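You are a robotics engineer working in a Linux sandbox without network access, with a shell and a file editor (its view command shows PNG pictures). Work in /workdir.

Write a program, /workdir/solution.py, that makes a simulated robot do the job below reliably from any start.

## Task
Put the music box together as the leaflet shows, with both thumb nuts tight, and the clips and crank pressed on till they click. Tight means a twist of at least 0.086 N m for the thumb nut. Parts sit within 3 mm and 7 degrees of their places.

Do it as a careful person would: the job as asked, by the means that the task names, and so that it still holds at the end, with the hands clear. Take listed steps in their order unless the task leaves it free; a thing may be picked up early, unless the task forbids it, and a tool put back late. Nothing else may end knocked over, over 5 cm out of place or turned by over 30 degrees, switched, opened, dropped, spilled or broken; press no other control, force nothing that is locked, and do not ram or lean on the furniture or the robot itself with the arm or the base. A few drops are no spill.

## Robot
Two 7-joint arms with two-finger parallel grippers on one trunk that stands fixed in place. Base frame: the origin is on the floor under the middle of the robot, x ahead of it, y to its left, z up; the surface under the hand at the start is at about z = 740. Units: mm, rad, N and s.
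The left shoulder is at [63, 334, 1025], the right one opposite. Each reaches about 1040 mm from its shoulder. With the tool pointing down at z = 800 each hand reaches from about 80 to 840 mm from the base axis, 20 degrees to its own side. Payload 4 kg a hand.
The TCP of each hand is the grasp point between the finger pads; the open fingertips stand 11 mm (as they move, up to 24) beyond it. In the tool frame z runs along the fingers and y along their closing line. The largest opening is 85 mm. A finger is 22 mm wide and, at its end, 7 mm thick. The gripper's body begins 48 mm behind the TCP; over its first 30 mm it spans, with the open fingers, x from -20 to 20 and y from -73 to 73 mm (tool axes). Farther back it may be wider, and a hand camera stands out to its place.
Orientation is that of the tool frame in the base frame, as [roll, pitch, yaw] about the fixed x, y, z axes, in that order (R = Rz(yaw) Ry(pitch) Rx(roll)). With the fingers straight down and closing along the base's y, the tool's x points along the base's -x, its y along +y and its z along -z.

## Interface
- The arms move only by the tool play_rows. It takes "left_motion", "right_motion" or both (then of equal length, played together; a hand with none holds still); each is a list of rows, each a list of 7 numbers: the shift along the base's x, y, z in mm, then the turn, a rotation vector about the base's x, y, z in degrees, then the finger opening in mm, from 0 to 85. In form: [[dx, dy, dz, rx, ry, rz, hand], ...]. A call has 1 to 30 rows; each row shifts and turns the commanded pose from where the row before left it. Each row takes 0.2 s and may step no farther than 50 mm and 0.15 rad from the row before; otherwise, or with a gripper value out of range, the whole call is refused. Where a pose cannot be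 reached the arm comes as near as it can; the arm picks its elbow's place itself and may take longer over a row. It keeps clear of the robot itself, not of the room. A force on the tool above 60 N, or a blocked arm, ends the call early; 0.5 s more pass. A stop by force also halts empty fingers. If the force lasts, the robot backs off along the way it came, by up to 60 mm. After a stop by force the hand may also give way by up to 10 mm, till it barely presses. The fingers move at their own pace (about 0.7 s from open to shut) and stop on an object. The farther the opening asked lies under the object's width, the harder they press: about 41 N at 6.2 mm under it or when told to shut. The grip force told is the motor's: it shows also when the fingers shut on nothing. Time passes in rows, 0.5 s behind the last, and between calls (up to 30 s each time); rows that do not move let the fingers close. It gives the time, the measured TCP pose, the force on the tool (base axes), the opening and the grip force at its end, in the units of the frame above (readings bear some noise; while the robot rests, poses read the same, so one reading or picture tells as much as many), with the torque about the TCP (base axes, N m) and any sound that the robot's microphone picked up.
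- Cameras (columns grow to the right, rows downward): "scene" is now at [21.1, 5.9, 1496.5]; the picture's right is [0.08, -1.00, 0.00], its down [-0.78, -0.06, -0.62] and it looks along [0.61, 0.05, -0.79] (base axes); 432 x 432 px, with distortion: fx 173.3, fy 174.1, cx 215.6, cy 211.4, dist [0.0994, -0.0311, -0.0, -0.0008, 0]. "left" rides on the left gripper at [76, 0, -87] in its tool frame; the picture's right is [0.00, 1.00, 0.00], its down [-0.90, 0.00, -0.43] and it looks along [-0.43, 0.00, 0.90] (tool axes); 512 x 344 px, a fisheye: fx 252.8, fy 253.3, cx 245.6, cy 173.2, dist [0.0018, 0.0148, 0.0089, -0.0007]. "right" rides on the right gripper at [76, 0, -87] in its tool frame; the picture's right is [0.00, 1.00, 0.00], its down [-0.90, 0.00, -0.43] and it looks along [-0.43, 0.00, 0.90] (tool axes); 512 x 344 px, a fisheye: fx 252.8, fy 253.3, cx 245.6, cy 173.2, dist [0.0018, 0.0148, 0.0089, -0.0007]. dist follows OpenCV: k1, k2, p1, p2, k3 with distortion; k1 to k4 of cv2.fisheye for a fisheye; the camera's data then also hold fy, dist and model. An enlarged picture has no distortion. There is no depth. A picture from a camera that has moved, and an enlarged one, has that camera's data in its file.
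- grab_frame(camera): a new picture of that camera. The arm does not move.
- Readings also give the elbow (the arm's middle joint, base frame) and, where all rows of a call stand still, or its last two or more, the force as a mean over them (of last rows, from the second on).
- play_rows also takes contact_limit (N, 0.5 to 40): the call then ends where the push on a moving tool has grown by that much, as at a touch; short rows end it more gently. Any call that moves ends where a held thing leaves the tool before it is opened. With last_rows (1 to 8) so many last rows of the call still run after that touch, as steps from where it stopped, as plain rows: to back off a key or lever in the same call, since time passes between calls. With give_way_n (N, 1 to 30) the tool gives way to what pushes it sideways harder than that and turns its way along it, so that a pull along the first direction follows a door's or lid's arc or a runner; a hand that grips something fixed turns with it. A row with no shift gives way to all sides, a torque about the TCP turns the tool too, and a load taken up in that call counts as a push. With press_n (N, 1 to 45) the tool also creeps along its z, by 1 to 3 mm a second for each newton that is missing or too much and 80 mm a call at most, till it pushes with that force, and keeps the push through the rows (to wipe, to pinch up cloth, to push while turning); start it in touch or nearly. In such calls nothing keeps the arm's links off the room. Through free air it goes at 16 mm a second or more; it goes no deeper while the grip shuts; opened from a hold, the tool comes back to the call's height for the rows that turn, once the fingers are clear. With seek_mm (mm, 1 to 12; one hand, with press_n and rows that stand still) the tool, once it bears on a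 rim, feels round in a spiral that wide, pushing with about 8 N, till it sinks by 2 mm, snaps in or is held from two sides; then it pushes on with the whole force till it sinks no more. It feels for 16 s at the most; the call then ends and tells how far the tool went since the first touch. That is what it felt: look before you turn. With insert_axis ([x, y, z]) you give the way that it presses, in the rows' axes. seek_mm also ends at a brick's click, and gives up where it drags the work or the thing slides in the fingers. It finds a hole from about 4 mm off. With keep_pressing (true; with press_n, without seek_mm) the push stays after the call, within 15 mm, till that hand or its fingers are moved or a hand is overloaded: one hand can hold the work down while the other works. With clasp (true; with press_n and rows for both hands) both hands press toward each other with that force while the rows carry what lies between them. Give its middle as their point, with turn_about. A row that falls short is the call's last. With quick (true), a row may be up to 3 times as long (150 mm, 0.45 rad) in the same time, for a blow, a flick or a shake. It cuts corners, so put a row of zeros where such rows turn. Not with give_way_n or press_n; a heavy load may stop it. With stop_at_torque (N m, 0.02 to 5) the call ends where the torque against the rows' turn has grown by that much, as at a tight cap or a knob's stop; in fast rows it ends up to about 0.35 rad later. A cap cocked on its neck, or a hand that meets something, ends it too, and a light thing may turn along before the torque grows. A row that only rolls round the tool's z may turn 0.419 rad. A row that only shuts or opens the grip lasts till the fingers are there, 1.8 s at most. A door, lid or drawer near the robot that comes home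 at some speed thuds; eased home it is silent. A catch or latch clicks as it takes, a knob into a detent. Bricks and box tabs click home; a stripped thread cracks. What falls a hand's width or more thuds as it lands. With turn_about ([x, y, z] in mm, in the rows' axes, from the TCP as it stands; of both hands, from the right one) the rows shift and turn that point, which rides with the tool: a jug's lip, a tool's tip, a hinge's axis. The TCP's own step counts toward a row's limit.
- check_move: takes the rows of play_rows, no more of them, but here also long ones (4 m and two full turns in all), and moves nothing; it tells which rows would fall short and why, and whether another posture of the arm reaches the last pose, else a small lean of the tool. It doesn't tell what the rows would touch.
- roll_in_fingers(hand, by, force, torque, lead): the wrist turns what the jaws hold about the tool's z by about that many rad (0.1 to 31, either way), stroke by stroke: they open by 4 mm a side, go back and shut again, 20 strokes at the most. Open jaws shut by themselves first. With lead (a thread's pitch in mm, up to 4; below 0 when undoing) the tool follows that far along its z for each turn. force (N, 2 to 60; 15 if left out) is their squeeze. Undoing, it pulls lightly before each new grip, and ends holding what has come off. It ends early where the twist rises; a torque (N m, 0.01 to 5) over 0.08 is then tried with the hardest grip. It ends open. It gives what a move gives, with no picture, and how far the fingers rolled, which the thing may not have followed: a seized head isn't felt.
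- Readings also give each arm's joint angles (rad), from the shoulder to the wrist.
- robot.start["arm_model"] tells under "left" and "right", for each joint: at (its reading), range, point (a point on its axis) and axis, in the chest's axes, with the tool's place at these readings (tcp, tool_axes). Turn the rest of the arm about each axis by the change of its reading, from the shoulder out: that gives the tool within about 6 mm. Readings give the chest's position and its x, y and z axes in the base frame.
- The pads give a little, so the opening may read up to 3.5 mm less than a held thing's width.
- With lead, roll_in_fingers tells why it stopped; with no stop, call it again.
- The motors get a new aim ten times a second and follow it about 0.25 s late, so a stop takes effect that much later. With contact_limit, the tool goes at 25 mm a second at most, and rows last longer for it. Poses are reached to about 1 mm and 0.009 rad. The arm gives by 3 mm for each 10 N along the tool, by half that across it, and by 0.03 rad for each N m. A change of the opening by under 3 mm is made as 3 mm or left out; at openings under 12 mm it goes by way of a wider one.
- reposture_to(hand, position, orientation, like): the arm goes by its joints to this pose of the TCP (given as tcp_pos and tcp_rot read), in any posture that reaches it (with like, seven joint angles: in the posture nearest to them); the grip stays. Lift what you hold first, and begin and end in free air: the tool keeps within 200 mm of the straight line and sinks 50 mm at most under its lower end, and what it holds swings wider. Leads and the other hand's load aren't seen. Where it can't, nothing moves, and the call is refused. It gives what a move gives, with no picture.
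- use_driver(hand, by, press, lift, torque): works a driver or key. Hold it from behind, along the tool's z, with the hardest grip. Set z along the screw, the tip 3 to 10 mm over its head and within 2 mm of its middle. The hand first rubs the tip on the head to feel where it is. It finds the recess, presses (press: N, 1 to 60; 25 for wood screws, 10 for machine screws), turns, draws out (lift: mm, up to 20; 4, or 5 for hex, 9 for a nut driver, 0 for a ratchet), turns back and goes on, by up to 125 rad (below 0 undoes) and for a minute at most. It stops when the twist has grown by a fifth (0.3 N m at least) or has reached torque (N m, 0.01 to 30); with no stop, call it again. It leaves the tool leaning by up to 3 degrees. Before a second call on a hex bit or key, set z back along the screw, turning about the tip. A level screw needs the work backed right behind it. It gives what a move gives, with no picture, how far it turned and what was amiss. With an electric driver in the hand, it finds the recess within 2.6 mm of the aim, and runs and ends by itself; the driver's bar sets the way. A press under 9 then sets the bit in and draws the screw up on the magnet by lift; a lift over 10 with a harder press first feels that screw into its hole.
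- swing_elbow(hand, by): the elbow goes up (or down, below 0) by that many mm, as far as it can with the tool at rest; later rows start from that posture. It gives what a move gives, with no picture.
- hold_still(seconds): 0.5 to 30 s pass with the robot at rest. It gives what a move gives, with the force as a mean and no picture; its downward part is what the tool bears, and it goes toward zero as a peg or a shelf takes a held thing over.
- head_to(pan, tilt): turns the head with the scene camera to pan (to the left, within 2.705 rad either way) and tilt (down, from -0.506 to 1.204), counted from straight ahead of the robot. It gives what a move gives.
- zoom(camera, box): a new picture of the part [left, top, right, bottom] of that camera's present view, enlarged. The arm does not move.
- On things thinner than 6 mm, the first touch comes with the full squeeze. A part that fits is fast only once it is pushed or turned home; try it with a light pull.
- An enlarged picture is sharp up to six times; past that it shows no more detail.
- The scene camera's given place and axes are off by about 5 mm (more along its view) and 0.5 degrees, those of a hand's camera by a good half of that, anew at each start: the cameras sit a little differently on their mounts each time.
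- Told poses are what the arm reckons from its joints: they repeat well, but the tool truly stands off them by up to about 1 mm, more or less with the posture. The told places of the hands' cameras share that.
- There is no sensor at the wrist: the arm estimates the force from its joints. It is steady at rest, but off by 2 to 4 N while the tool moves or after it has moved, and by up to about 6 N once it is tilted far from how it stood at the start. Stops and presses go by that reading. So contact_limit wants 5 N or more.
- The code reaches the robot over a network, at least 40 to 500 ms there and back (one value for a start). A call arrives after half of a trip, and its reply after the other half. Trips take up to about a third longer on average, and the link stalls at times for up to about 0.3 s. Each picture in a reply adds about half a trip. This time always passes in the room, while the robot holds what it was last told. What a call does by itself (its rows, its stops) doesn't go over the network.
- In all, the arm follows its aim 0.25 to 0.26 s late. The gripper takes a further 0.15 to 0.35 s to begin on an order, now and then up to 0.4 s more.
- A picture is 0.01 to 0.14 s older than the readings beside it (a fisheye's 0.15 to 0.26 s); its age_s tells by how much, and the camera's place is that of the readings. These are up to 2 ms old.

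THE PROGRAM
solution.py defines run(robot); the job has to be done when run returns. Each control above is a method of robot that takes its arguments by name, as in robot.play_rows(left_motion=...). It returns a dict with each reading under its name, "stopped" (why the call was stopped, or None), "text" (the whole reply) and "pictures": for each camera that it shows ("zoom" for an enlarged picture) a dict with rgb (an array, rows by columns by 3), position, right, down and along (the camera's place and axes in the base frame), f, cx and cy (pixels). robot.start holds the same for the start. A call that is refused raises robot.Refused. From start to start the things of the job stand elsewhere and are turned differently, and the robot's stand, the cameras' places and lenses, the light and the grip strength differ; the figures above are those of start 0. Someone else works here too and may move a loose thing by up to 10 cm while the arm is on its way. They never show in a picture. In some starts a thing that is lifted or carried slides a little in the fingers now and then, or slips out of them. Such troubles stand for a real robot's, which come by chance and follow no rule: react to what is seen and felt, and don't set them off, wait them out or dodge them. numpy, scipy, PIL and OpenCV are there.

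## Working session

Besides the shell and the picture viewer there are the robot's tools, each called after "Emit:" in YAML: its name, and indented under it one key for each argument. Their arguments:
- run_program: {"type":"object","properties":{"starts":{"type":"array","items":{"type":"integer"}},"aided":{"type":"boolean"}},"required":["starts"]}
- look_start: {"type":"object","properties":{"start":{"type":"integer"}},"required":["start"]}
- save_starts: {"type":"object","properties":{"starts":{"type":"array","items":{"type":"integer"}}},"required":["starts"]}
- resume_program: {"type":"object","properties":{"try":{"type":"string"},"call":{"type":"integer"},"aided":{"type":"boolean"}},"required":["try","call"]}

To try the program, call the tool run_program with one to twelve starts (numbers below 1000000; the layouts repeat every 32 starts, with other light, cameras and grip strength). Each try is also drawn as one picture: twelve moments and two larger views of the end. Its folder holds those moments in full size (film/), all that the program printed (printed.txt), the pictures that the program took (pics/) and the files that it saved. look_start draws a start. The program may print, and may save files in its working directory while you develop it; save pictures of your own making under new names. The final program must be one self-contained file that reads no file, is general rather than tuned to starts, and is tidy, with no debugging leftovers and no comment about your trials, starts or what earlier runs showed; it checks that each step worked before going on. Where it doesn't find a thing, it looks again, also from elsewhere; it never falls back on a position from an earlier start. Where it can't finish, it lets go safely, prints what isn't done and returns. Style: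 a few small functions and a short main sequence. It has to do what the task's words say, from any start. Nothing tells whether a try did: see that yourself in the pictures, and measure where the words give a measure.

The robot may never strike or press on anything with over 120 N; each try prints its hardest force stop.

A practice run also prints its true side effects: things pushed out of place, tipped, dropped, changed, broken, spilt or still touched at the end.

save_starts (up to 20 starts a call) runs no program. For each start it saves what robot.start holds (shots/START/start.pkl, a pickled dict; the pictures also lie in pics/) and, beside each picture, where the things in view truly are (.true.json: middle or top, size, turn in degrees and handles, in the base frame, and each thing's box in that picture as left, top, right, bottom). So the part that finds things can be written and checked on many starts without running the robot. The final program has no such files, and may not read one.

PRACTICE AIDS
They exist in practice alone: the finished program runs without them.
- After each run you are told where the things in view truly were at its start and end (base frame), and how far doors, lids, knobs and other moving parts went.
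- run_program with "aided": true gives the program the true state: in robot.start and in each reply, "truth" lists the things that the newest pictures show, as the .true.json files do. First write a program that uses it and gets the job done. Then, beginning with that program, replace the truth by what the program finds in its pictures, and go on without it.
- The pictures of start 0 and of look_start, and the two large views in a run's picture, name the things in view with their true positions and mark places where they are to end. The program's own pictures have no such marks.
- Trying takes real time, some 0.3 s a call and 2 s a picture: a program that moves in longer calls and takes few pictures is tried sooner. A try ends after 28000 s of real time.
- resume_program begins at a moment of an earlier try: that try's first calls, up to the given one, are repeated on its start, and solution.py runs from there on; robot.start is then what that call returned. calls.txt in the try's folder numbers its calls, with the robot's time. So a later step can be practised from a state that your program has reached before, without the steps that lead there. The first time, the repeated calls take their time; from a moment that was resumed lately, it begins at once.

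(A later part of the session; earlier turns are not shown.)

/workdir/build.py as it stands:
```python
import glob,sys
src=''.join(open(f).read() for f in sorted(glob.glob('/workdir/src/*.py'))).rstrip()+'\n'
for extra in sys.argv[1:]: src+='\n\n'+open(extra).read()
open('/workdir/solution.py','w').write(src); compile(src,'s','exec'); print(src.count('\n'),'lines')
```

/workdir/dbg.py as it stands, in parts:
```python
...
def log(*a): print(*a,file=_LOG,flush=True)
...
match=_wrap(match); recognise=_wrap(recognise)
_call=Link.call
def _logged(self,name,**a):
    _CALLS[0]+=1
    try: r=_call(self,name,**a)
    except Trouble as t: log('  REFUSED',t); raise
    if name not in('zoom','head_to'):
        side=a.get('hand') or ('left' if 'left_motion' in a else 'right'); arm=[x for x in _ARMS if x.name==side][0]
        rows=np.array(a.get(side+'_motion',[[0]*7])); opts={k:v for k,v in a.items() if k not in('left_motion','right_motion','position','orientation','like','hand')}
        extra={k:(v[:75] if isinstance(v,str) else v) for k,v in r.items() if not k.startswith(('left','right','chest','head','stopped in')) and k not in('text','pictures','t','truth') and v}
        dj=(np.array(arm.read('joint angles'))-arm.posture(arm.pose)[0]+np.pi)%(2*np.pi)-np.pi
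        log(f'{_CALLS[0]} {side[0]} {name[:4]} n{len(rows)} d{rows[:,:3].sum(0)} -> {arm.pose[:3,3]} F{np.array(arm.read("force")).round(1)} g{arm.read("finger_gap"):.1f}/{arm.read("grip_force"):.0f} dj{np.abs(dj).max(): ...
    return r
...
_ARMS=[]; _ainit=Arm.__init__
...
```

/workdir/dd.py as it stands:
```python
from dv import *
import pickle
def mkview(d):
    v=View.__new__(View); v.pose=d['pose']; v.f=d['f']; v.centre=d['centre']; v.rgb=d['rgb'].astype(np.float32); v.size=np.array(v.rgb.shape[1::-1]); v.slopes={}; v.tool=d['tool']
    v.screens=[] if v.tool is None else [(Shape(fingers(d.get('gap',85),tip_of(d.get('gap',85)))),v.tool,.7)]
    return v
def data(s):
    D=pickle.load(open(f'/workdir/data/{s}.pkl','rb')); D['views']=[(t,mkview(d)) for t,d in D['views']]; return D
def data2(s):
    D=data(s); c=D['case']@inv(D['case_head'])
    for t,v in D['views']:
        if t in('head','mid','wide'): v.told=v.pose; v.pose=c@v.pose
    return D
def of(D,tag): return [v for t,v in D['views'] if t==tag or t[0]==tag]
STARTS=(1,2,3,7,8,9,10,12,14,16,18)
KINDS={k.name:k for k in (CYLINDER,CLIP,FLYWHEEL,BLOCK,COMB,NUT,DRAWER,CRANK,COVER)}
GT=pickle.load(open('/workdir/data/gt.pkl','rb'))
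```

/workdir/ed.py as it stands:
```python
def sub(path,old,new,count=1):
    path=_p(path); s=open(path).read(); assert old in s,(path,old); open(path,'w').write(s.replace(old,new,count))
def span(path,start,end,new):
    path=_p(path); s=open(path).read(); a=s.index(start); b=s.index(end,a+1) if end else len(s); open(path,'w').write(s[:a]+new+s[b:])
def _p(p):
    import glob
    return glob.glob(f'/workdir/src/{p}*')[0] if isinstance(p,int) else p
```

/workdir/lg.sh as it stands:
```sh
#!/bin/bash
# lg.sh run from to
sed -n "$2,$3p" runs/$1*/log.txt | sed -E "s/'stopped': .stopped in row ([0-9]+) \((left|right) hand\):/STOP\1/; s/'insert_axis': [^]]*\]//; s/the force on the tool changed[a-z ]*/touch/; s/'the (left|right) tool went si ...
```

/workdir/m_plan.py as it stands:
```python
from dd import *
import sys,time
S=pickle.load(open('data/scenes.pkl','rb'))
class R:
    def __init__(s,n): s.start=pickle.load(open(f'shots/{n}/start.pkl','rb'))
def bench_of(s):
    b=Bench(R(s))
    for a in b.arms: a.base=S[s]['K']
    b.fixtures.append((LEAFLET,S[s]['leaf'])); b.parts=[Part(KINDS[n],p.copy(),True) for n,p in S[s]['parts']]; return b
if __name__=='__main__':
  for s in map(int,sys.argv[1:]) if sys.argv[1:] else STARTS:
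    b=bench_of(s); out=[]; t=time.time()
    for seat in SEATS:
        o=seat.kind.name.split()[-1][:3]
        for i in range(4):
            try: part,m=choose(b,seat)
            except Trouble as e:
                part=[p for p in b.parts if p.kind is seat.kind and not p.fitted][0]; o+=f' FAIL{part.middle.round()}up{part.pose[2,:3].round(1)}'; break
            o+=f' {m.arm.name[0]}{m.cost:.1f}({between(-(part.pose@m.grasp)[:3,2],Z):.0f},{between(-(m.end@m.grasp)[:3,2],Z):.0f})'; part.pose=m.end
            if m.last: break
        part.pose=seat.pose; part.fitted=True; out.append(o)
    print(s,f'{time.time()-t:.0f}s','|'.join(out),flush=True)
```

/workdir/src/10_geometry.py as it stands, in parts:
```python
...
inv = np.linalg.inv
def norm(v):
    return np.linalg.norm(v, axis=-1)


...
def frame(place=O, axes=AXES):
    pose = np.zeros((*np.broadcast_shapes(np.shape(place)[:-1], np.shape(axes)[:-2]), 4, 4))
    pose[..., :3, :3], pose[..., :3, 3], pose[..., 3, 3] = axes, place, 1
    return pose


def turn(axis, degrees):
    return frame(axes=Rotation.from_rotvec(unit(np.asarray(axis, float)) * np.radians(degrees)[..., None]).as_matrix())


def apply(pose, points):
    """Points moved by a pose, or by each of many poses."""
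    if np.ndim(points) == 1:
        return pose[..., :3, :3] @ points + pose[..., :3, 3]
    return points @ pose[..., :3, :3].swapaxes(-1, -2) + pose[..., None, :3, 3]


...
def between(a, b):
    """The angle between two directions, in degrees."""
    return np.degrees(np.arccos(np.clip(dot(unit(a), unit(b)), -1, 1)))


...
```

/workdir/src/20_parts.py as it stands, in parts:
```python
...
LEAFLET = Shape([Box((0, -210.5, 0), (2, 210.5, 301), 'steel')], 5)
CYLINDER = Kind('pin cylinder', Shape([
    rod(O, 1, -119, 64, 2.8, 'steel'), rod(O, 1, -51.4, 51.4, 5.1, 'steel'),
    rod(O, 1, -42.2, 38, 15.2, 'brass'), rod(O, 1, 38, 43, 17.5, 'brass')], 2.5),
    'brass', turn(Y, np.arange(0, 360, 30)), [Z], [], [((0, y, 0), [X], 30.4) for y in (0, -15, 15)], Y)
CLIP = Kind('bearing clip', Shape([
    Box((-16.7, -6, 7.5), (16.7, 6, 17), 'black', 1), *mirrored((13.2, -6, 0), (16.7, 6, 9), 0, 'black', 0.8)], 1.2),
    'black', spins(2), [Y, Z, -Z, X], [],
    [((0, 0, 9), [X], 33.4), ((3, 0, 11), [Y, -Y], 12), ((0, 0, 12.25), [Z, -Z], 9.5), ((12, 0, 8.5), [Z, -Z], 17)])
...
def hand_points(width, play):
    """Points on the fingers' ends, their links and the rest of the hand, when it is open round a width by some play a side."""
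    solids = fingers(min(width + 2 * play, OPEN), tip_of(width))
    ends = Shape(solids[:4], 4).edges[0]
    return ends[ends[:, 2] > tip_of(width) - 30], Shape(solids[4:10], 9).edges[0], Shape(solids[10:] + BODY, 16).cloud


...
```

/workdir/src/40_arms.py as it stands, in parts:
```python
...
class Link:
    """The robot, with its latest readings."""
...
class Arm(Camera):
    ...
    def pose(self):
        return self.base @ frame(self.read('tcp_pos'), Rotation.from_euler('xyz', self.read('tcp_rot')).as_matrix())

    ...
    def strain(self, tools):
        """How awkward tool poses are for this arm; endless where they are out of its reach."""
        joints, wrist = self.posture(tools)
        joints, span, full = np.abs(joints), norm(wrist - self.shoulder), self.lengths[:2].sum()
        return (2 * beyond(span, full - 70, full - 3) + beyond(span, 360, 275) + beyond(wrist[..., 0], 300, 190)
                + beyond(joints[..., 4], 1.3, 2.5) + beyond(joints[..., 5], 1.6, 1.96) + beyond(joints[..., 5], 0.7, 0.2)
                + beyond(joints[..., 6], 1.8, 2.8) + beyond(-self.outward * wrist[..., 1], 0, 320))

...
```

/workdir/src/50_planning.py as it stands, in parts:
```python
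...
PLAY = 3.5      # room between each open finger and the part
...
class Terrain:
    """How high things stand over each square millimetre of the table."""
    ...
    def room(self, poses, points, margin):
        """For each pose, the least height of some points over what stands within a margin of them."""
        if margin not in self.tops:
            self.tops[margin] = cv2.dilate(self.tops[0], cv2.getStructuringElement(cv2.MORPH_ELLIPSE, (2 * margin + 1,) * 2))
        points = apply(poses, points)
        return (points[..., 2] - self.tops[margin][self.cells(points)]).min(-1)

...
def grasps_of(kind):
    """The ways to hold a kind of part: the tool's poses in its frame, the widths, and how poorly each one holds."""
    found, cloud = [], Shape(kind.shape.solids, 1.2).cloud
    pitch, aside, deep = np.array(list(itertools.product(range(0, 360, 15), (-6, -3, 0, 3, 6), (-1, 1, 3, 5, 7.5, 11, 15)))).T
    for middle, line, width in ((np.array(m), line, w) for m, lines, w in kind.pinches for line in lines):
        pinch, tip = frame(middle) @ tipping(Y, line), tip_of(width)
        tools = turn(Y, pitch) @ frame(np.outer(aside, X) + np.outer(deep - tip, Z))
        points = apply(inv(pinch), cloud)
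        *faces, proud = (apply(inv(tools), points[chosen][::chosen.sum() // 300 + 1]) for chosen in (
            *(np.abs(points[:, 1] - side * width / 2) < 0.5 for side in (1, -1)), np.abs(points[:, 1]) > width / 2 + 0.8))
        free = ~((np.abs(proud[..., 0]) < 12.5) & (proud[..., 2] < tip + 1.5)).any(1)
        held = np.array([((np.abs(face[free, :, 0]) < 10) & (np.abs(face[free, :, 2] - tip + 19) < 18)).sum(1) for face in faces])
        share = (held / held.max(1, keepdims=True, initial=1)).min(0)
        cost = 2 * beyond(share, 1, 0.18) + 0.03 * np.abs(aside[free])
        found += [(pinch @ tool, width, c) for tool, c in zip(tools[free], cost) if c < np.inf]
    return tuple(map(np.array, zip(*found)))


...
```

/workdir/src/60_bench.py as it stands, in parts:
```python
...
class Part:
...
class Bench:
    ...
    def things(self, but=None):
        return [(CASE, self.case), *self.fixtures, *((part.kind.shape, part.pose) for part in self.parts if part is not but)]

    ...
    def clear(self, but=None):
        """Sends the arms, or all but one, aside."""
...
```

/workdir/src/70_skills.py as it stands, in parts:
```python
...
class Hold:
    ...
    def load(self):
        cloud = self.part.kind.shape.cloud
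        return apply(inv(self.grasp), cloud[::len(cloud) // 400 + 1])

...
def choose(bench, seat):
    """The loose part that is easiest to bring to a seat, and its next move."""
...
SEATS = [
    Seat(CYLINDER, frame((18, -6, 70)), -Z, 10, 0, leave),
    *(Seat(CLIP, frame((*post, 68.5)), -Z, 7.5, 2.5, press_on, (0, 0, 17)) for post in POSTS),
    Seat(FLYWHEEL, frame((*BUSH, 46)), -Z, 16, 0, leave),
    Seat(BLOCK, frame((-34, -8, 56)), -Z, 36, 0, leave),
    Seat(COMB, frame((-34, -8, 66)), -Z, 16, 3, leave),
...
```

```bash
cd /workdir && cat > m_g.py <<'EOF'
from m_plan import *
import json
b=Bench(R(0)); T={t['name']:t for t in json.load(open(glob.glob('shots/0/pics/*scene.true.json')[0]))} if 0 else None
d=pickle.load(open('runs/012_start0/d017.pkl','rb'))
for bx,rd,p,m in d['views'][0]['screens']:
    if len(bx)==1 and bx[0,1,2]>300: leaf=p
print(leaf.round(2)); print(d['pose'].round(2))
a=np.arctan2(-277.19+368.24,500.19+614.52); K=turn(Z,-np.degrees(a)); K=frame(np.array([-277.19,500.19,290])-apply(K,np.array([330,560,1038.])))@K
for arm in b.arms: arm.base=K
print(apply(inv(K),d['pose'][:3,3]))
b.fixtures.append((LEAFLET,leaf)); t=Terrain(b.things()); G,W,P=grasps_of(CLIP); pose=d['pose']
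for w in set(W):
    tools=((pose@CLIP.twins)[:,None]@G[W==w]).reshape(-1,4,4); tilt=between(-tools[:,:3,2],Z); ok=(tilt<68)&(abs(tools[:,2,1])<.75); tools=tools[ok]
    if not ok.any(): continue
    st=b.arms[0].strain(tools); rooms=np.array([t.room(tools,p,m) for p,m in zip(hand_points(w,PLAY),(1,4,12))]).T
    key=np.c_[tools[:,:3,2],tools[:,:2,0]].round(1)
    for k in np.unique(key,axis=0):
        i=np.flatnonzero((key==k).all(1)); j=i[np.argmax((rooms[i]-(.8,2,8)).min(1))]
        if st[j]<99: print(w,k,st[j].round(1),rooms[j].round())
EOF
python3 m_g.py
```

```text
[[  0.85   0.16   0.5  200.32]
 [ -0.13   0.99  -0.09   1.12]
 [ -0.51   0.01   0.86   1.47]
 [  0.     0.     0.     1.  ]]
[[ -0.31   0.01  -0.95 137.81]
 [ -0.95   0.01   0.31 216.01]
 [  0.01   1.     0.    -1.39]
 [  0.     0.     0.     1.  ]]
[766.75 310.54 746.61]
33.4 [-0.  -0.  -1.   0.9 -0.3] 0.7 [ 0. 20. 56.]
33.4 [ 0.2 -0.1 -1.   0.9 -0.3] 0.0 [-1. 19. 50.]
33.4 [ 0.5 -0.2 -0.9 -0.8  0.3] 1.1 [-1. 17. 38.]
33.4 [ 0.5 -0.2 -0.9  0.8 -0.3] 0.8 [-1. 17. 41.]
9.5 [-0.  -0.  -1.  -0.3 -0.9] 0.4 [-0. 20. 46.]
9.5 [-0.  -0.  -1.   0.3  0.9] 0.4 [-0. 20. 46.]
9.5 [ 0.1  0.5 -0.9 -0.3 -0.8] 0.1 [-3. 16.  9.]
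9.5 [ 0.1  0.5 -0.9  0.3  0.8] 0.1 [-3. 16. 42.]
17.0 [-0.1 -0.3 -1.  -0.3 -0.9] 1.7 [-3. 15. 36.]
17.0 [-0.1 -0.3 -1.   0.3  0.9] 1.6 [-3. 15. 36.]
17.0 [-0.  -0.  -1.  -0.3 -0.9] 0.6 [-0. 20. 44.]
17.0 [-0.  -0.  -1.   0.3  0.9] 0.6 [-0. 20. 44.]
17.0 [ 0.1  0.2 -1.  -0.3 -0.9] 0.2 [-3. 17. 43.]
17.0 [ 0.1  0.2 -1.   0.3  0.9] 0.2 [-3. 17. 49.]
17.0 [ 0.1  0.5 -0.9 -0.3 -0.8] 0.1 [-4. 15.  7.]
17.0 [ 0.1  0.5 -0.9  0.3  0.8] 0.1 [-4. 15. 40.]
17.0 [ 0.2  0.7 -0.7 -0.2 -0.7] 0.2 [ -7.  10. -26.]
17.0 [ 0.2  0.7 -0.7  0.2  0.7] 0.2 [-7. 10. 23.]
17.0 [ 0.3  0.8 -0.5 -0.2 -0.5] 0.6 [ -6.   6. -65.]
17.0 [ 0.3  0.8 -0.5  0.2  0.5] 0.7 [ -6.   6. -15.]
```

```bash
cd /workdir && python3 - <<'EOF'
from ed import *
sub(50,"(-6, -3, 0, 3, 6), (-1, 1, 3, 5, 7.5, 11, 15)","(-9, -6, -3, 0, 3, 6, 9), (-2.5, -1, 1, 3, 5, 7.5, 11, 15)")
EOF
cat >> m_g.py <<'EOF'
b.parts=[Part(CLIP,pose,True),Part(CYLINDER,SEATS[0].pose,True,True)]
p,m=choose(b,SEATS[2]); print('PLAN',m.cost,m.width,m.last,(pose@m.grasp).round(1))
EOF
python3 m_g.py | grep -A4 PLAN; python3 - <<'EOF'
import json,glob,pickle,numpy as np
S=pickle.load(open('/workdir/data/scenes.pkl','rb'))
for s in (0,*S):
    f=glob.glob(f'/workdir/shots/{s}/**/*scene*.true.json',recursive=True)[0]; T=json.load(open(f)); T=T if isinstance(T,list) else T.get('things',T)
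    g=lambda n:[t for t in T if n in t['name']]
    c=g('case')[0]; l=g('leaflet')
    if not l: continue
    k=[k for k in c if k in('centre','middle')][0]; yk=[k for k in c if 'yaw' in k or 'turn' in k][0]; a=np.radians(c[yk]+90); d=np.array(l[0][k])-c[k]
    print(s,np.round([d[0]*np.cos(a)+d[1]*np.sin(a),-d[0]*np.sin(a)+d[1]*np.cos(a)]),l[0][yk]-c[yk], (S[s]['leaf']@[0,0,150,1]).round() if s else '')
EOF
```

```text
PLAN 5.164126666887036 33.4 True [[  0.7  -0.3   0.7 121.6]
 [ -0.2  -0.9  -0.2 221.6]
 [  0.7   0.   -0.7  19.7]
 [  0.    0.    0.    1. ]]
7 [252.  78.] -5.0 [231.  81. 126.   1.]Traceback (most recent call last):
  File "<stdin>", line 6, in <module>
IndexError: list index out of range
```

```bash
cd /workdir && python3 - <<'EOF'
import json,glob,pickle,numpy as np
S=pickle.load(open('/workdir/data/scenes.pkl','rb'))
for s in range(20):
    T=[]
    for f in glob.glob(f'/workdir/shots/{s}/**/*.true.json',recursive=True):
        t=json.load(open(f)); T+=t if isinstance(t,list) else t.get('things',t)
    g=lambda n:[t for t in T if n in t['name']]
    c=g('case'); l=g('leaflet')
    if not l or not c: continue
    c=c[0]; k=[k for k in c if k in('centre','middle')][0]; yk=[k for k in c if 'yaw' in k or 'turn' in k][0]; a=np.radians(c[yk]+90); d=np.array(l[0][k])-c[k]
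    print(s,np.round([d[0]*np.cos(a)+d[1]*np.sin(a),-d[0]*np.sin(a)+d[1]*np.cos(a)]),l[0][yk]-c[yk], (S[s]['leaf']@[0,0,150,1]).round()[:2] if s in S else '',end=' | ')
EOF
python3 build.py dbg.py
```

```text
7 [252.  78.] -5.0 [231.  81.] | 1653 lines
```

```bash
cd /workdir && python3 -c "
import json,glob
t=json.load(open(glob.glob('shots/7/**/*scene*.true.json',recursive=True)[0])); print(str(t)[:500])"; python3 - <<'EOF'
from ed import *
sub('/workdir/dbg.py',"    if name not in('zoom','head_to'):","    _truth(r)\n    if name not in('zoom','head_to'):")
sub('/workdir/dbg.py',"_call=Link.call","""_SEEN={}
def _truth(r):
    try:
        T=r.get('truth') or []; T=T.get('things',T) if isinstance(T,dict) else T
        for t in T:
            p=np.array(t.get('centre',t.get('middle')),float); old=_SEEN.setdefault(t['name'],[])
            if not any(norm(p-q)<3.5 for q in old):
                old.append(p); log('  TRUTH',t['name'],apply(_ARMS[0].base,p).round(),{k:v for k,v in t.items() if 'yaw' in k or 'tilt' in k})
    except Exception as e: log('  truth?',e,str(r.get('truth'))[:200])
_fb=Bench.find_board
def find_board(self): _fb(self); _SEEN.clear(); log('LEAF',[apply(p,np.array([0,0,150.])).round() for s,p in self.fixtures[1:]],'kit',inv(self.arms[0].base)[:3,3].round())
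Bench.find_board=find_board
_call=Link.call""")
EOF
python3 build.py dbg.py
```

```text
{'time_s': 0.0, 'things': [{'name': 'pin cylinder', 'centre': [658.0, 246.0, 772.0], 'size': [34.0, 34.0, 183.0], 'yaw': -5.0, 'tilt': 90, 'foot_top_z': [752.0, 792.0], 'box': [142, 201, 177, 208]}, {'name': 'comb block', 'centre': [396.0, 112.0, 758.0], 'size': [70.0, 22.0, 20.0], 'yaw': 89.0, 'tilt': 0, 'foot_top_z': [748.0, 768.0], 'box': [175, 246, 191, 253]}, {'name': 'steel comb', 'centre': [468.0, 171.0, 759.0], 'size': [70.0, 44.0, 6.0], 'yaw': -95.0, 'tilt': 0, 'foot_top_z': [756.0, 762
1666 lines
```

Emit:
run_program:
  starts: [0,2,3,7,10,14]
  aided: true

```text
start 0: the program ran to its end; ended at 554 s after 232 calls; force stops 0; side effects: none; picture: runs/014_start0/film.png
truly, at the start (base frame, mm): pin cylinder middle [675.0, 388.0, 772.0], turned 5.0 degrees; comb block middle [500.0, 132.0, 758.0], turned 115.0 degrees; steel comb middle [500.0, 282.0, 759.0], turned -85.0 degrees; flywheel middle [460.0, -65.0, 767.0], turned -6.0 degrees; trinket drawer middle [503.0, -315.0, 764.0], turned -47.0 degrees; clear cover middle [715.0, -190.0, 789.0], turned 52.0 degrees; bearing clip middle [758.0, 312.0, 746.0], turned 167.0 degrees; bearing clip middle [499.0, 397.0, 754.0], turned 124.0 degrees; thumb nut middle [523.0, 479.0, 755.0], turned 147.0 degrees; thumb nut middle [426.0, 167.0, 752.0], turned -135.0 degrees; crank middle [581.0, -188.0, 763.0], turned 55.0 degrees; music box work board middle [600.0, 79.0, 758.0], turned -85.0 degrees; music box case middle [645.0, 83.0, 789.0], turned -85.0 degrees
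truly, at the end (base frame, mm): pin cylinder middle [666.0, 50.0, 818.0], turned 5.0 degrees; comb block middle [500.0, 132.0, 758.0], turned 115.0 degrees; steel comb middle [500.0, 282.0, 759.0], turned -85.0 degrees; flywheel middle [564.0, 92.0, 767.0], turned -79.0 degrees; trinket drawer middle [503.0, -315.0, 764.0], turned -47.0 degrees; clear cover middle [715.0, -190.0, 789.0], turned 52.0 degrees; bearing clip middle [668.0, 22.0, 825.0], turned -85.0 degrees; bearing clip middle [659.0, 134.0, 825.0], turned 94.0 degrees; thumb nut middle [523.0, 479.0, 755.0], turned 147.0 degrees; thumb nut middle [426.0, 167.0, 752.0], turned -135.0 degrees; crank middle [581.0, -188.0, 763.0], turned 55.0 degrees
Trying again: the bearing clip is no longer where it was.
Trying again: the left arm was stopped in row 8 (left hand): the held thing left the tool; the commanded pose is now the measured one.
Trying again: no hand can get at the flywheel as it lies.
Trying again: no hand can get at the flywheel as it lies.
Trying again: no hand can get at the flywheel as it lies.
Trying again: no hand can get at the flywheel as it lies.
Trying again: no hand can get at the flywheel as it lies.
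Stopped because no hand can get at the flywheel as it lies. Not fitted: flywheel, comb block, steel comb, thumb nut, thumb nut, trinket drawer, crank, clear cover.

start 2: the program ran to its end; ended at 1527 s after 489 calls; force stops 0; side effects: none; picture: runs/014_start2/film.png
truly, at the start (base frame, mm): pin cylinder middle [762.0, 317.0, 772.0], turned -2.0 degrees; comb block middle [515.0, 311.0, 758.0], turned 60.0 degrees; steel comb middle [576.0, 232.0, 759.0], turned -92.0 degrees; flywheel middle [512.0, -3.0, 767.0], turned 22.0 degrees; trinket drawer middle [521.0, -332.0, 765.0], turned -136.0 degrees; clear cover middle [800.0, -330.0, 788.0], turned -63.0 degrees; bearing clip middle [528.0, 451.0, 751.0], turned 88.0 degrees; bearing clip middle [811.0, 239.0, 754.0], turned 55.0 degrees; thumb nut middle [579.0, 164.0, 755.0], turned 5.0 degrees; thumb nut middle [527.0, 109.0, 755.0], turned -81.0 degrees; crank middle [654.0, -260.0, 763.0], turned -5.0 degrees; music box case middle [697.0, 18.0, 789.0], turned -92.0 degrees; music box work board middle [652.0, 19.0, 758.0], turned -92.0 degrees
truly, at the end (base frame, mm): pin cylinder middle [715.0, -10.0, 818.0], turned 2.0 degrees; comb block middle [663.0, 13.0, 804.0], turned 91.0 degrees; steel comb middle [674.0, 13.0, 817.0], turned -89.0 degrees; flywheel middle [669.0, 91.0, 813.0], turned 67.0 degrees; trinket drawer middle [652.0, 22.0, 769.0], turned -89.0 degrees; clear cover middle [697.0, 22.0, 828.0], turned -89.0 degrees; bearing clip middle [713.0, 73.0, 825.0], turned 89.0 degrees; bearing clip middle [605.0, -42.0, 765.0], turned 91.0 degrees; thumb nut middle [663.0, -10.0, 827.0], turned 29.0 degrees; thumb nut middle [662.0, 38.0, 827.0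], turned 169.0 degrees; crank middle [718.0, -110.0, 804.0], turned 2.0 degrees
Trying again: the right arm was stopped in row 1 (right hand): the held thing left the tool; the commanded pose is now the measured one.
Trying again: the clear cover is no longer where it was.
Trying again: the clear cover does not go in.
The music box is put together.

start 3: the program ran to its end; ended at 1493 s after 466 calls; force stops 0; side effects: none; picture: runs/014_start3/film.png
truly, at the start (base frame, mm): pin cylinder middle [782.0, 298.0, 772.0], turned -2.0 degrees; comb block middle [709.0, 432.0, 756.0], turned 99.0 degrees; steel comb middle [596.0, 212.0, 759.0], turned -92.0 degrees; flywheel middle [563.0, 13.0, 767.0], turned 4.0 degrees; trinket drawer middle [621.0, -413.0, 761.0], turned -90.0 degrees; clear cover middle [832.0, -319.0, 788.0], turned -25.0 degrees; bearing clip middle [635.0, 291.0, 754.0], turned -176.0 degrees; bearing clip middle [519.0, 354.0, 752.0], turned 178.0 degrees; thumb nut middle [507.0, 231.0, 748.0], turned -29.0 degrees; thumb nut middle [736.0, 315.0, 755.0], turned 67.0 degrees; crank middle [653.0, -285.0, 763.0], turned 39.0 degrees; music box work board middle [674.0, -1.0, 758.0], turned -92.0 degrees; music box case middle [719.0, -2.0, 789.0], turned -92.0 degrees
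truly, at the end (base frame, mm): pin cylinder middle [743.0, -38.0, 818.0], turned 179.0 degrees; comb block middle [691.0, -12.0, 804.0], turned 90.0 degrees; steel comb middle [703.0, -13.0, 817.0], turned -91.0 degrees; flywheel middle [700.0, 64.0, 813.0], turned 5.0 degrees; trinket drawer middle [681.0, -4.0, 769.0], turned -91.0 degrees; clear cover middle [724.0, -5.0, 828.0], turned -90.0 degrees; bearing clip middle [744.0, 45.0, 825.0], turned -91.0 degrees; bearing clip middle [743.0, -67.0, 825.0], turned -90.0 degrees; thumb nut middle [691.0, -37.0, 827.0], turned 42.0 degrees; thumb nut middle [691.0, 11.0, 827.0], turned -26.0 degrees; crank middle [741.0, -137.0, 806.0], turned -1.0 degrees
Trying again: the trinket drawer does not go in.
solution.py:616: RuntimeWarning: divide by zero encountered in divide
  edges, ahead, beside, skin = np.split((local[..., :2] / local[..., 2:] * view.f + view.centre).astype(np.float32), 4, 1)
solution.py:619: RuntimeWarning: invalid value encountered in subtract
  score = np.clip((ridges[..., 0] * (dx * dx - dy * dy) + ridges[..., 1] * 2 * dx * dy) / (dx * dx + dy * dy + 1e-9), 0, 1)
solution.py:619: RuntimeWarning: invalid value encountered in multiply
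  score = np.clip((ridges[..., 0] * (dx * dx - dy * dy) + ridges[..., 1] * 2 * dx * dy) / (dx * dx + dy * dy + 1e-9), 0, 1)
The music box is put together.

start 7: the program ran to its end; ended at 1215 s after 414 calls; force stops 0; side effects: none; picture: runs/014_start7/film.png
truly, at the start (base frame, mm): pin cylinder middle [658.0, 246.0, 772.0], turned -5.0 degrees; comb block middle [396.0, 112.0, 758.0], turned 89.0 degrees; steel comb middle [468.0, 171.0, 759.0], turned -95.0 degrees; flywheel middle [475.0, -276.0, 767.0], turned -20.0 degrees; trinket drawer middle [447.0, -389.0, 767.0], turned -5.0 degrees; clear cover middle [649.0, -365.0, 789.0], turned 6.0 degrees; bearing clip middle [687.0, 26.0, 754.0], turned 49.0 degrees; bearing clip middle [601.0, 390.0, 748.0], turned 69.0 degrees; thumb nut middle [395.0, 379.0, 748.0], turned -164.0 degrees; thumb nut middle [408.0, 282.0, 755.0], turned 86.0 degrees; crank middle [517.0, -361.0, 763.0], turned -157.0 degrees; music box case middle [578.0, -49.0, 789.0], turned -95.0 degrees; music box work board middle [533.0, -46.0, 758.0], turned -95.0 degrees; music box leaflet middle [836.0, 7.0, 873.0], turned -100.0 degrees
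truly, at the end (base frame, mm): pin cylinder middle [594.0, -85.0, 818.0], turned -5.0 degrees; comb block middle [544.0, -55.0, 804.0], turned 85.0 degrees; steel comb middle [555.0, -56.0, 817.0], turned -96.0 degrees; flywheel middle [559.0, 20.0, 813.0], turned -96.0 degrees; trinket drawer middle [534.0, -47.0, 769.0], turned -95.0 degrees; clear cover middle [651.0, -365.0, 789.0], turned 6.0 degrees; bearing clip middle [601.0, -3.0, 825.0], turned 83.0 degrees; bearing clip middle [591.0, -114.0, 825.0], turned -92.0 degrees; thumb nut middle [542.0, -79.0, 827.0], turned -113.0 degrees; thumb nut middle [546.0, -32.0, 827.0], turned 94.0 degrees; crank middle [518.0, -361.0, 763.0], turned -157.0 degrees
Trying again: the trinket drawer is not in its seat.
Trying again: no hand can get at the trinket drawer as it lies.
Trying again: no hand can get at the trinket drawer as it lies.
Trying again: no hand can get at the trinket drawer as it lies.
Trying again: no hand can get at the trinket drawer as it lies.
Trying again: no hand can get at the trinket drawer as it lies.
Stopped because no hand can get at the trinket drawer as it lies. Not fitted: trinket drawer, crank, clear cover.

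start 10: the program ran to its end; ended at 515 s after 219 calls; force stops 0; side effects: none; picture: runs/014_start10/film.png
truly, at the start (base frame, mm): pin cylinder middle [704.0, 227.0, 772.0], turned 3.0 degrees; comb block middle [482.0, -42.0, 758.0], turned -19.0 degrees; steel comb middle [526.0, 126.0, 759.0], turned -87.0 degrees; flywheel middle [515.0, -112.0, 767.0], turned -54.0 degrees; trinket drawer middle [533.0, -508.0, 761.0], turned -127.0 degrees; clear cover middle [690.0, -401.0, 789.0], turned 60.0 degrees; bearing clip middle [439.0, 142.0, 748.0], turned 11.0 degrees; bearing clip middle [525.0, 251.0, 754.0], turned -78.0 degrees; thumb nut middle [771.0, 91.0, 755.0], turned -9.0 degrees; thumb nut middle [507.0, 47.0, 755.0], turned 123.0 degrees; crank middle [528.0, -397.0, 763.0], turned 156.0 degrees; music box work board middle [621.0, -79.0, 758.0], turned -87.0 degrees; music box case middle [666.0, -77.0, 789.0], turned -87.0 degrees
truly, at the end (base frame, mm): pin cylinder middle [685.0, -108.0, 818.0], turned 3.0 degrees; comb block middle [482.0, -42.0, 758.0], turned -19.0 degrees; steel comb middle [526.0, 126.0, 759.0], turned -87.0 degrees; flywheel middle [584.0, -25.0, 767.0], turned 44.0 degrees; trinket drawer middle [534.0, -508.0, 761.0], turned -127.0 degrees; clear cover middle [690.0, -401.0, 789.0], turned 60.0 degrees; bearing clip middle [687.0, -136.0, 825.0], turned 94.0 degrees; bearing clip middle [681.0, -24.0, 825.0], turned 90.0 degrees; thumb nut middle [771.0, 92.0, 755.0], turned -9.0 degrees; thumb nut middle [508.0, 47.0, 755.0], turned 123.0 degrees; crank middle [528.0, -397.0, 763.0], turned 156.0 degrees
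Trying again: the right arm was stopped in row 9 (right hand): the held thing left the tool; the commanded pose is now the measured one.
Trying again: no hand can get at the flywheel as it lies.
Trying again: no hand can get at the flywheel as it lies.
Trying again: no hand can get at the flywheel as it lies.
Trying again: no hand can get at the flywheel as it lies.
Trying again: no hand can get at the flywheel as it lies.
Stopped because no hand can get at the flywheel as it lies. Not fitted: flywheel, comb block, steel comb, thumb nut, thumb nut, trinket drawer, crank, clear cover.

start 14: the program ran to its end; ended at 1919 s after 634 calls; force stops 0; side effects: none; picture: runs/014_start14/film.png
truly, at the start (base frame, mm): pin cylinder middle [710.0, 228.0, 772.0], turned -2.0 degrees; comb block middle [450.0, 192.0, 758.0], turned 88.0 degrees; steel comb middle [524.0, 143.0, 759.0], turned -92.0 degrees; flywheel middle [765.0, -284.0, 759.0], turned 50.0 degrees; trinket drawer middle [485.0, -437.0, 765.0], turned -173.0 degrees; clear cover middle [625.0, -424.0, 789.0], turned 99.0 degrees; bearing clip middle [483.0, 255.0, 754.0], turned 153.0 degrees; bearing clip middle [764.0, 329.0, 754.0], turned -42.0 degrees; thumb nut middle [630.0, 74.0, 755.0], turned -169.0 degrees; thumb nut middle [739.0, 101.0, 755.0], turned 101.0 degrees; crank middle [744.0, -348.0, 755.0], turned -95.0 degrees; music box case middle [646.0, -71.0, 789.0], turned -92.0 degrees; music box work board middle [601.0, -70.0, 758.0], turned -92.0 degrees
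truly, at the end (base frame, mm): pin cylinder middle [679.0, -90.0, 818.0], turned -5.0 degrees; comb block middle [629.0, -62.0, 804.0], turned 86.0 degrees; steel comb middle [641.0, -62.0, 817.0], turned -95.0 degrees; flywheel middle [643.0, 15.0, 813.0], turned -178.0 degrees; trinket drawer middle [619.0, -53.0, 769.0], turned -95.0 degrees; clear cover middle [628.0, -426.0, 789.0], turned 99.0 degrees; bearing clip middle [685.0, -7.0, 825.0], turned 86.0 degrees; bearing clip middle [677.0, -119.0, 825.0], turned -98.0 degrees; thumb nut middle [631.0, -37.0, 827.0], turned -108.0 degrees; thumb nut middle [627.0, -85.0, 827.0], turned -153.0 degrees; crank middle [675.0, -187.0, 755.0], turned -27.0 degrees
Trying again: the pin cylinder does not sit right.
Trying again: the left arm was stopped in row 4 (left hand): the held thing left the tool; the commanded pose is now the measured one.
Trying again: the right arm does not get there.
Trying again: the right arm does not get there.
Trying again: the right arm does not get there.
Trying again: no hand can get at the crank as it lies.
Trying again: no hand can get at the crank as it lies.
Trying again: no hand can get at the crank as it lies.
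Stopped because no hand can get at the crank as it lies. Not fitted: crank, clear cover.
```

```bash
cd /workdir
for s in 2; do grep -n -E '=====|TROUBLE|PLAN|heard|LEAF' runs/014_start$s/log.txt | grep -v locate | sed -E "s/'insert_axis': [^]]*\]//; s/ +/ /g" | cut -c1-170; done
```

```text
1:===== find_board t 0.0
19:LEAF [array([252., 87., 131.])] kit [705. 20. 748.]
31:===== align left t 16.0
40:===== align right t 38.7
94:===== fill pin cylinder t 172.5
95:PLAN pin cylinder cost 1.94 left w30.4 last=True from [ 54. 302. 24.] tilts 41 30 end [18. -6. 70.] cpu 1
131:===== fill bearing clip t 240.8
132:PLAN bearing clip cost 1.56 left w33.4 last=True from [-186. 427. 2.] tilts 9 60 end [13. 52. 71.] cpu 1
160:119 l play n7 d[0. 0. 0.] -> [ 5.53 72.02 86.89] F[-12.5 7.2 33.7] g33.5/40 dj0.40 {'press_n': 33, } {'heard': 'snap'}
164:===== fill bearing clip t 306.8
165:PLAN bearing clip cost 3.15 left w33.4 last=True from [105. 226. 5.] tilts 46 45 end [ 15. -59. 71.] cpu 0
192:144 l play n7 d[0. 0. 0.] -> [ 13.36 -38.57 83.49] F[-15.5 9.2 32.5] g33.5/40 dj0.21 {'press_n': 33, } {'heard': 'snap'}
196:===== fill flywheel t 360.0
197:PLAN flywheel cost 0.02 left w22 last=True from [-184. -27. 19.] tilts 0 0 end [-35. 72. 46.] cpu 2
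230:===== fill comb block t 413.0
231:PLAN comb block cost 0.68 left w70 last=True from [-194. 286. 8.] tilts 0 0 end [-41. -8. 56.] cpu 1
265:===== fill steel comb t 467.2
266:PLAN steel comb cost 0.43 left w70 last=True from [-130. 210. 10.] tilts 1 0 end [-39. -7. 69.] cpu 0
299:===== fill thumb nut t 514.4
300:PLAN thumb nut cost 0.32 left w22 last=True from [-174. 85. 6.] tilts 1 0 end [-40. 17. 85.] cpu 6
336:===== fill thumb nut t 754.6
337:PLAN thumb nut cost 0.91 left w22 last=True from [-124. 142. 7.] tilts 2 0 end [-39. -32. 86.] cpu 4
373:===== fill trinket drawer t 984.5
374:PLAN trinket drawer cost 1.02 right w54 last=True from [-163. -355. 17.] tilts 4 0 end [-106. -2. 9.] cpu 1
428:===== fill crank t 1105.3
429:PLAN crank cost 0.63 right w16.0 last=True from [ -33. -279. 15.] tilts 16 45 end [ 21. -112. 70.] cpu 2
459:TROUBLE the right arm was stopped in row 1 (right hand): the held thing left the tool; the commanded pose is now the measured one
471:PLAN crank cost 3.55 right w16.0 last=False from [ 22. -130. 18.] tilts 38 15 end [ -48. -234. 4.] cpu 5
487:375 r play n9 d[ -74.56 -116.1 -4.24] -> [ -48.09 -248.97 60.41] F[-0.7 0.7 2.7] g16.0/40 dj0.07 {'heard': 'pop, pop'}
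499:PLAN crank cost 0.63 right w16.0 last=True from [ -47. -254. 15.] tilts 16 45 end [ 21. -111. 70.] cpu 1
515:401 l play n7 d[0. 0. 0.] -> [ 15.01 61.65 109.99] F[-14.6 7.1 39.5] g0.0/30 dj0.04 {'press_n': 40, , 'keep_pressing': True} {'heard': 'snap'}
536:===== fill clear cover t 1304.8
537:PLAN clear cover cost 0.35 right w17.6 last=True from [ 116. -344. 41.] tilts 26 30 end [-1. 5. 39.] cpu 1
542:TROUBLE the clear cover is no longer where it was
548:PLAN clear cover cost 0.54 right w17.6 last=True from [ 213. -356. 33.] tilts 30 30 end [-1. 5. 39.] cpu 1
587:TROUBLE the clear cover does not go in
604:PLAN clear cover cost 0.28 right w17.6 last=True from [ -15. -251. 42.] tilts 15 15 end [-0. 5. 39.] cpu 1
```

```bash
cd /workdir && ./lg.sh 014_start2 154 163 150; echo ...; ./lg.sh 014_start2 440 535 150 | grep -v -E 'match (case|crank) 0.[7-9]'
```

```text
115 l n2 d[-0.86 -0.04 0.31] -> [ 6.53 72.15 99.49] F[-0.7 -1.8 -2.9] g33.5/40 
116 l n7 d[ 0.36 -0.11 -9.49] -> [ 7.63 72.19 96.39] F[-1.5 -2.2 -2.2] g33.5/40 {cl: 7} {STOP5 touch'}
 TRUTH pin cylinder [ 11. -30. 68.] {'yaw': -179.0, 'tilt': 90}
 TRUTH bearing clip [ 7. 53. 76.] {'yaw': 96.0, 'tilt': 1}
117 l n7 -> [ 5.56 71.22 88.59] F[-0.8 0. -1.2] g33.5/40 {'press_n': 10, , 'seek_mm': 2.5} {STOP7 it sank and bears again, or is held from two ', went
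118 l n7 -> [ 5.55 71.52 87.99] F[-7.2 4.1 19.6] g33.5/40 {'press_n': 20, } 
119 l n7 -> [ 5.53 72.02 86.89] F[-12.5 7.2 33.7] g33.5/40 {'press_n': 33, } {'heard': 'snap'}
120 l n7 -> [ 5.54 71.72 87.29] F[-1. 1.7 3.6] g33.5/40 {'press_n': 4, } 
121 l n3 -> [ 5.54 71.72 87.39] F[ 0. 0.3 -2.5] g41.0/0 
122 l n14 d[-0.54 -0.06 30. ] -> [ 6.03 71.93 113.39] F[ 0.5 0.1 -3.4] g41.0/0 {cl: 15} 
...
339 r n11 d[ 56.16 123.31 93.47] -> [ 22.79 -131.61 153.71] F[0. 0.2 3.7] g16.0/40 
342 r swin n1 d[0 0 0] -> [ 22.28 -131.33 153.21] F[-1.2 1.6 2.5] g16.0/40 {'by': 54.80094873563485} 
 TRUTH crank [ 20. -153. 55.] {'yaw': 1.0, 'tilt': 90}
343 r n6 d[ 0.31 -21.76 -67.67] -> [ 23.42 -153.2 85.11] F[-1.9 1.8 2.5] g16.0/40 
344 l n22 d[ 385.87 -484.04 -169.99] -> [ 13.46 57.69 119.09] F[-0.8 -1. -0.9] g0.0/31 
345 l n7 d[ 0.27 0.76 -11.49] -> [ 14.22 58.82 110.99] F[-1.8 0.1 4.9] g0.0/30 {cl: 7} 
 TRUTH bearing clip [ 16. -58. 75.] {'yaw': 91.0, 'tilt': 0}
346 l n7 -> [ 13.8 59.21 110.39] F[-16.9 7.9 39.9] g0.0/30 {'press_n': 40, , 'keep_pressing': True} 
 TRUTH bearing clip [11. 54. 75.] {'yaw': 95.0, 'tilt': 0}
 TRUTH crank [ 19. -129. 16.] {'yaw': 5.0, 'tilt': 53}
349 r n3 d[ 0.89 8.47 -0.12] -> [ 23.07 -145.61 85.31] F[-1.5 -0.3 2.4] g9.4/2 
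 TRUTH thumb nut [-37. -31. 77.] {'yaw': 29.0, 'tilt': 0}
352 r n3 d[-7.44 4.1 1.47] -> [ 22.96 -145.51 85.11] F[-1.5 -0.3 2.3] g0.0/32 {STOP1 the held thing left the tool; the commanded '}
TROUBLE the right arm was stopped in row 1 (right hand): the held thing left the tool; the commanded pose is now the measured one
353 l n5 d[ 0. -0. 30.] -> [ 14.22 58.82 110.89] F[0.6 0.2 4.4] g0.0/30 
354 l n5 d[ 0. 0.3 29.5] -> [ 14.29 59.43 138.19] F[ 0.1 -0.5 -1.2] g0.0/31 
355 l n6 d[ 5.46 149.9 80. ] -> [ 13.92 209.81 217.99] F[ 0.1 -0.9 0.8] g0.0/31 
356 l repo n1 d[0 0 0] -> [-389.03 528.27 288.99] F[ 0.3 -0.3 0.3] g0.0/31 
357 r n14 d[ 0.43 0. 30. ] -> [ 22.78 -145.92 115.31] F[-1.5 2.4 3.4] g0.0/32 {cl: 15} 
358 r n10 d[-112.37 34.61 124.04] -> [ -91.02 -115.24 239.01] F[0.9 0.7 2.5] g0.0/32 
359 r n3 -> [ -91.02 -115.24 238.81] F[0.7 0.8 2.5] g85.0/0 
361 r n6 d[80.08 -5.69 26.28] -> [ -11.17 -118.45 265.11] F[-0.7 0.3 2.3] g85.0/0 
363 r n7 d[ -32.26 -30.25 -127.33] -> [ -42.32 -150.02 138.51] F[0. 0.9 2.9] g85.0/0 
365 r n6 d[79.32 22.16 15.88] -> [ 36.17 -124.66 153.91] F[-0.2 0.6 3. ] g85.0/0 
 d112 recognise crank 0.77 at [ 22.46 -129.8 18.05] moved [-0.71 1.39 5.07] [0.27 0.78 0.61]
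PLAN crank cost 3.55 right w16.0 last=False from [ 22. -130. 18.] tilts 38 15 end [ -48. -234. 4.] cpu 5
367 r n3 -> [ 36.25 -124.15 153.61] F[1.5 0.1 2.4] g30.4/0 
368 r n10 d[-13.57 -6.72 -72.97] -> [ 23.01 -132.01 81.21] F[-1.6 1.1 3.3] g30.4/0 
370 r n2 d[ -1.14 1.47 -16.24] -> [ 21.25 -130.36 64.71] F[-1.4 0.7 3. ] g30.4/0 
371 r n14 d[ 0.66 -0.22 -29.74] -> [ 22.55 -130.32 34.61] F[-0.2 2.5 4.7] g30.4/0 {cl: 7} 
372 r n3 -> [ 22.75 -130.41 34.91] F[0.1 2.4 4.6] g16.0/40 
 TRUTH crank [ 19. -129. 46.] {'yaw': 5.0, 'tilt': 53}
373 r n15 d[ 0.09 0.01 30. ] -> [ 22.75 -130.21 65.01] F[-1.8 0.1 0.1] g16.0/40 {cl: 15} 
 TRUTH pin cylinder [ 15. -27. 68.] {'yaw': 1.0, 'tilt': 90}
 TRUTH steel comb [-27. -5. 67.] {'yaw': -89.0, 'tilt': 0}
 TRUTH flywheel [-34. 72. 63.] {'yaw': 70.0, 'tilt': 0}
 TRUTH bearing clip [-45. -53. 52.] {'yaw': 103.0, 'tilt': 180}
 TRUTH crank [ -52. -254. 43.] {'yaw': -3.0, 'tilt': 29}
 TRUTH music box case [-4. 5. 39.] {'yaw': -89.0, 'tilt': 0}
375 r n9 d[ -74.56 -116.1 -4.24] -> [ -48.09 -248.97 60.41] F[-0.7 0.7 2.7] g16.0/40 {'heard': 'pop, pop'}
 TRUTH crank [ -52. -254. 33.] {'yaw': -2.0, 'tilt': 30}
377 r n2 d[ 0.08 -0.12 -9.75] -> [ -48.08 -249.27 51.01] F[-0.6 0.9 3.2] g16.0/39 
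 TRUTH crank [ -51. -254. 13.] {'yaw': -2.0, 'tilt': 30}
378 r n11 d[ 0.08 0.18 -22.35] -> [ -47.01 -248.43 30.51] F[-0.6 0.6 7.1] g16.0/40 {cl: 7} 
379 r n3 -> [ -47.4 -248.55 28.41] F[-0.4 0.7 3.2] g22.6/0 
380 r n15 d[-0.36 -0. 30. ] -> [ -47.51 -248.35 58.41] F[0.2 0.5 1.6] g22.6/0 {cl: 15} 
381 r n7 d[-47.93 12.46 88.9 ] -> [ -96.19 -237.98 147.21] F[0.3 1.4 1.5] g22.6/0 
382 r n3 -> [ -96.09 -237.98 147.01] F[0.2 1.1 1.6] g85.0/0 
384 r n6 d[ 82.57 -15.44 5.74] -> [ -13.02 -250.49 152.21] F[-1.2 0.4 1.8] g85.0/0 
 d116 recognise crank 0.87 at [ -47.16 -253.73 15.06] moved [-0.24 -0.46 0.33] [-0.72 0.17 0.16]
PLAN crank cost 0.63 right w16.0 last=True from [ -47. -254. 15.] tilts 16 45 end [ 21. -111. 70.] cpu 1
386 r n3 -> [ -13.02 -250.39 152.51] F[-0.7 0.7 2.2] g30.4/0 
387 r n6 d[-33.69 21.51 -78.24] -> [ -47.24 -229.73 73.81] F[-0.3 0.6 2. ] g30.4/0 
389 r n2 d[ -0.08 -0.62 -14.65] -> [ -47.41 -230.54 59.21] F[0.5 0. 2.4] g30.4/0 
390 r n15 d[ 0.23 0.18 -30.05] -> [ -47.21 -230.53 29.71] F[-0.5 0.8 3. ] g30.4/0 {cl: 7} 
391 r n3 -> [ -47.12 -230.43 29.91] F[-0.6 0.8 3.1] g16.0/39 
392 r n14 d[-0.16 0. 30. ] -> [ -47.4 -230.93 60.11] F[0.3 2.3 0.6] g16.0/40 {cl: 15} 
394 r n11 d[72.81 96.55 92.71] -> [ 22.69 -131.42 152.31] F[-2.1 -0.4 3. ] g16.0/40 
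397 r n6 d[ 1.65 -20.11 -67.14] -> [ 24.66 -151.46 85.11] F[-0.2 0.7 3. ] g16.0/39 
398 l n22 d[ 386.66 -482.09 -169.79] -> [ 15.28 59.76 119.49] F[ 0.9 0.5 -0.9] g0.0/31 
399 l n7 d[ -0.94 0.91 -11.89] -> [ 15.03 61.15 112.49] F[-1.3 -0.8 0. ] g0.0/30 {cl: 7} {STOP7 touch'}
400 l n4 d[-0.74 -0.49 -4.89] -> [ 14.84 61.05 112.19] F[-1. 0.1 6.2] g0.0/30 {cl: 7} 
401 l n7 -> [ 15.01 61.65 109.99] F[-14.6 7.1 39.5] g0.0/30 {'press_n': 40, , 'keep_pressing': True} {'heard': 'snap'}
 TRUTH crank [ 20. -150. 57.] {'yaw': 1.0, 'tilt': 90}
 TRUTH comb block [-37. -5. 54.] {'yaw': 91.0, 'tilt': 0}
 TRUTH crank [ 22. -141. 55.] {'yaw': 1.0, 'tilt': 90}
404 r n3 d[ 1.18 8.71 -0.51] -> [ 25.35 -142.23 84.71] F[0.5 2.2 3.5] g16.0/40 
 TRUTH clear cover [ 116. -346. 38.] {'yaw': -63.0, 'tilt': 4}
407 r n2 d[-0.61 -0.91 1.71] -> [ 25.71 -143.92 87.11] F[1.1 2.8 2.4] g16.0/40 
 TRUTH crank [ 21. -128. 56.] {'yaw': 1.0, 'tilt': 91}
408 r n10 d[-1.18 14.79 -0.67] -> [ 24.31 -129.16 85.51] F[0. 1.1 2.7] g16.0/40 {cl: 7} 
409 r n7 -> [ 25.3 -128.83 85.41] F[-0.1 -4.3 2.9] g16.0/40 {'press_n': 4, } 
410 r n3 -> [ 23.65 -124.28 86.11] F[-0.9 3.2 3.7] g22.6/0 
411 r n15 d[-0.38 -0.01 30. ] -> [ 23.65 -124.38 116.21] F[-0.4 2.2 2.2] g22.6/0 {cl: 15} 
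412 l n5 d[ 0. -0. 30.] -> [ 15.64 60.98 110.99] F[ 3.3 -0.6 2.7] g0.0/30 
413 l n5 d[ 0.3 0.2 29. ] -> [ 13.96 60.41 136.69] F[-0.9 0.5 -0.8] g0.0/31 
414 l n2 d[2. 0.7 3.3] -> [ 16.92 61.42 140.39] F[-1. -0.4 -1.4] g0.0/31 
415 l n6 d[ 5.46 149.9 80. ] -> [ 16.56 211.51 220.69] F[-1.1 -0.2 -1.3] g0.0/31 
416 l repo n1 d[0 0 0] -> [-389.72 528.14 288.09] F[ 0.7 -1.3 1.2] g0.0/31 
```

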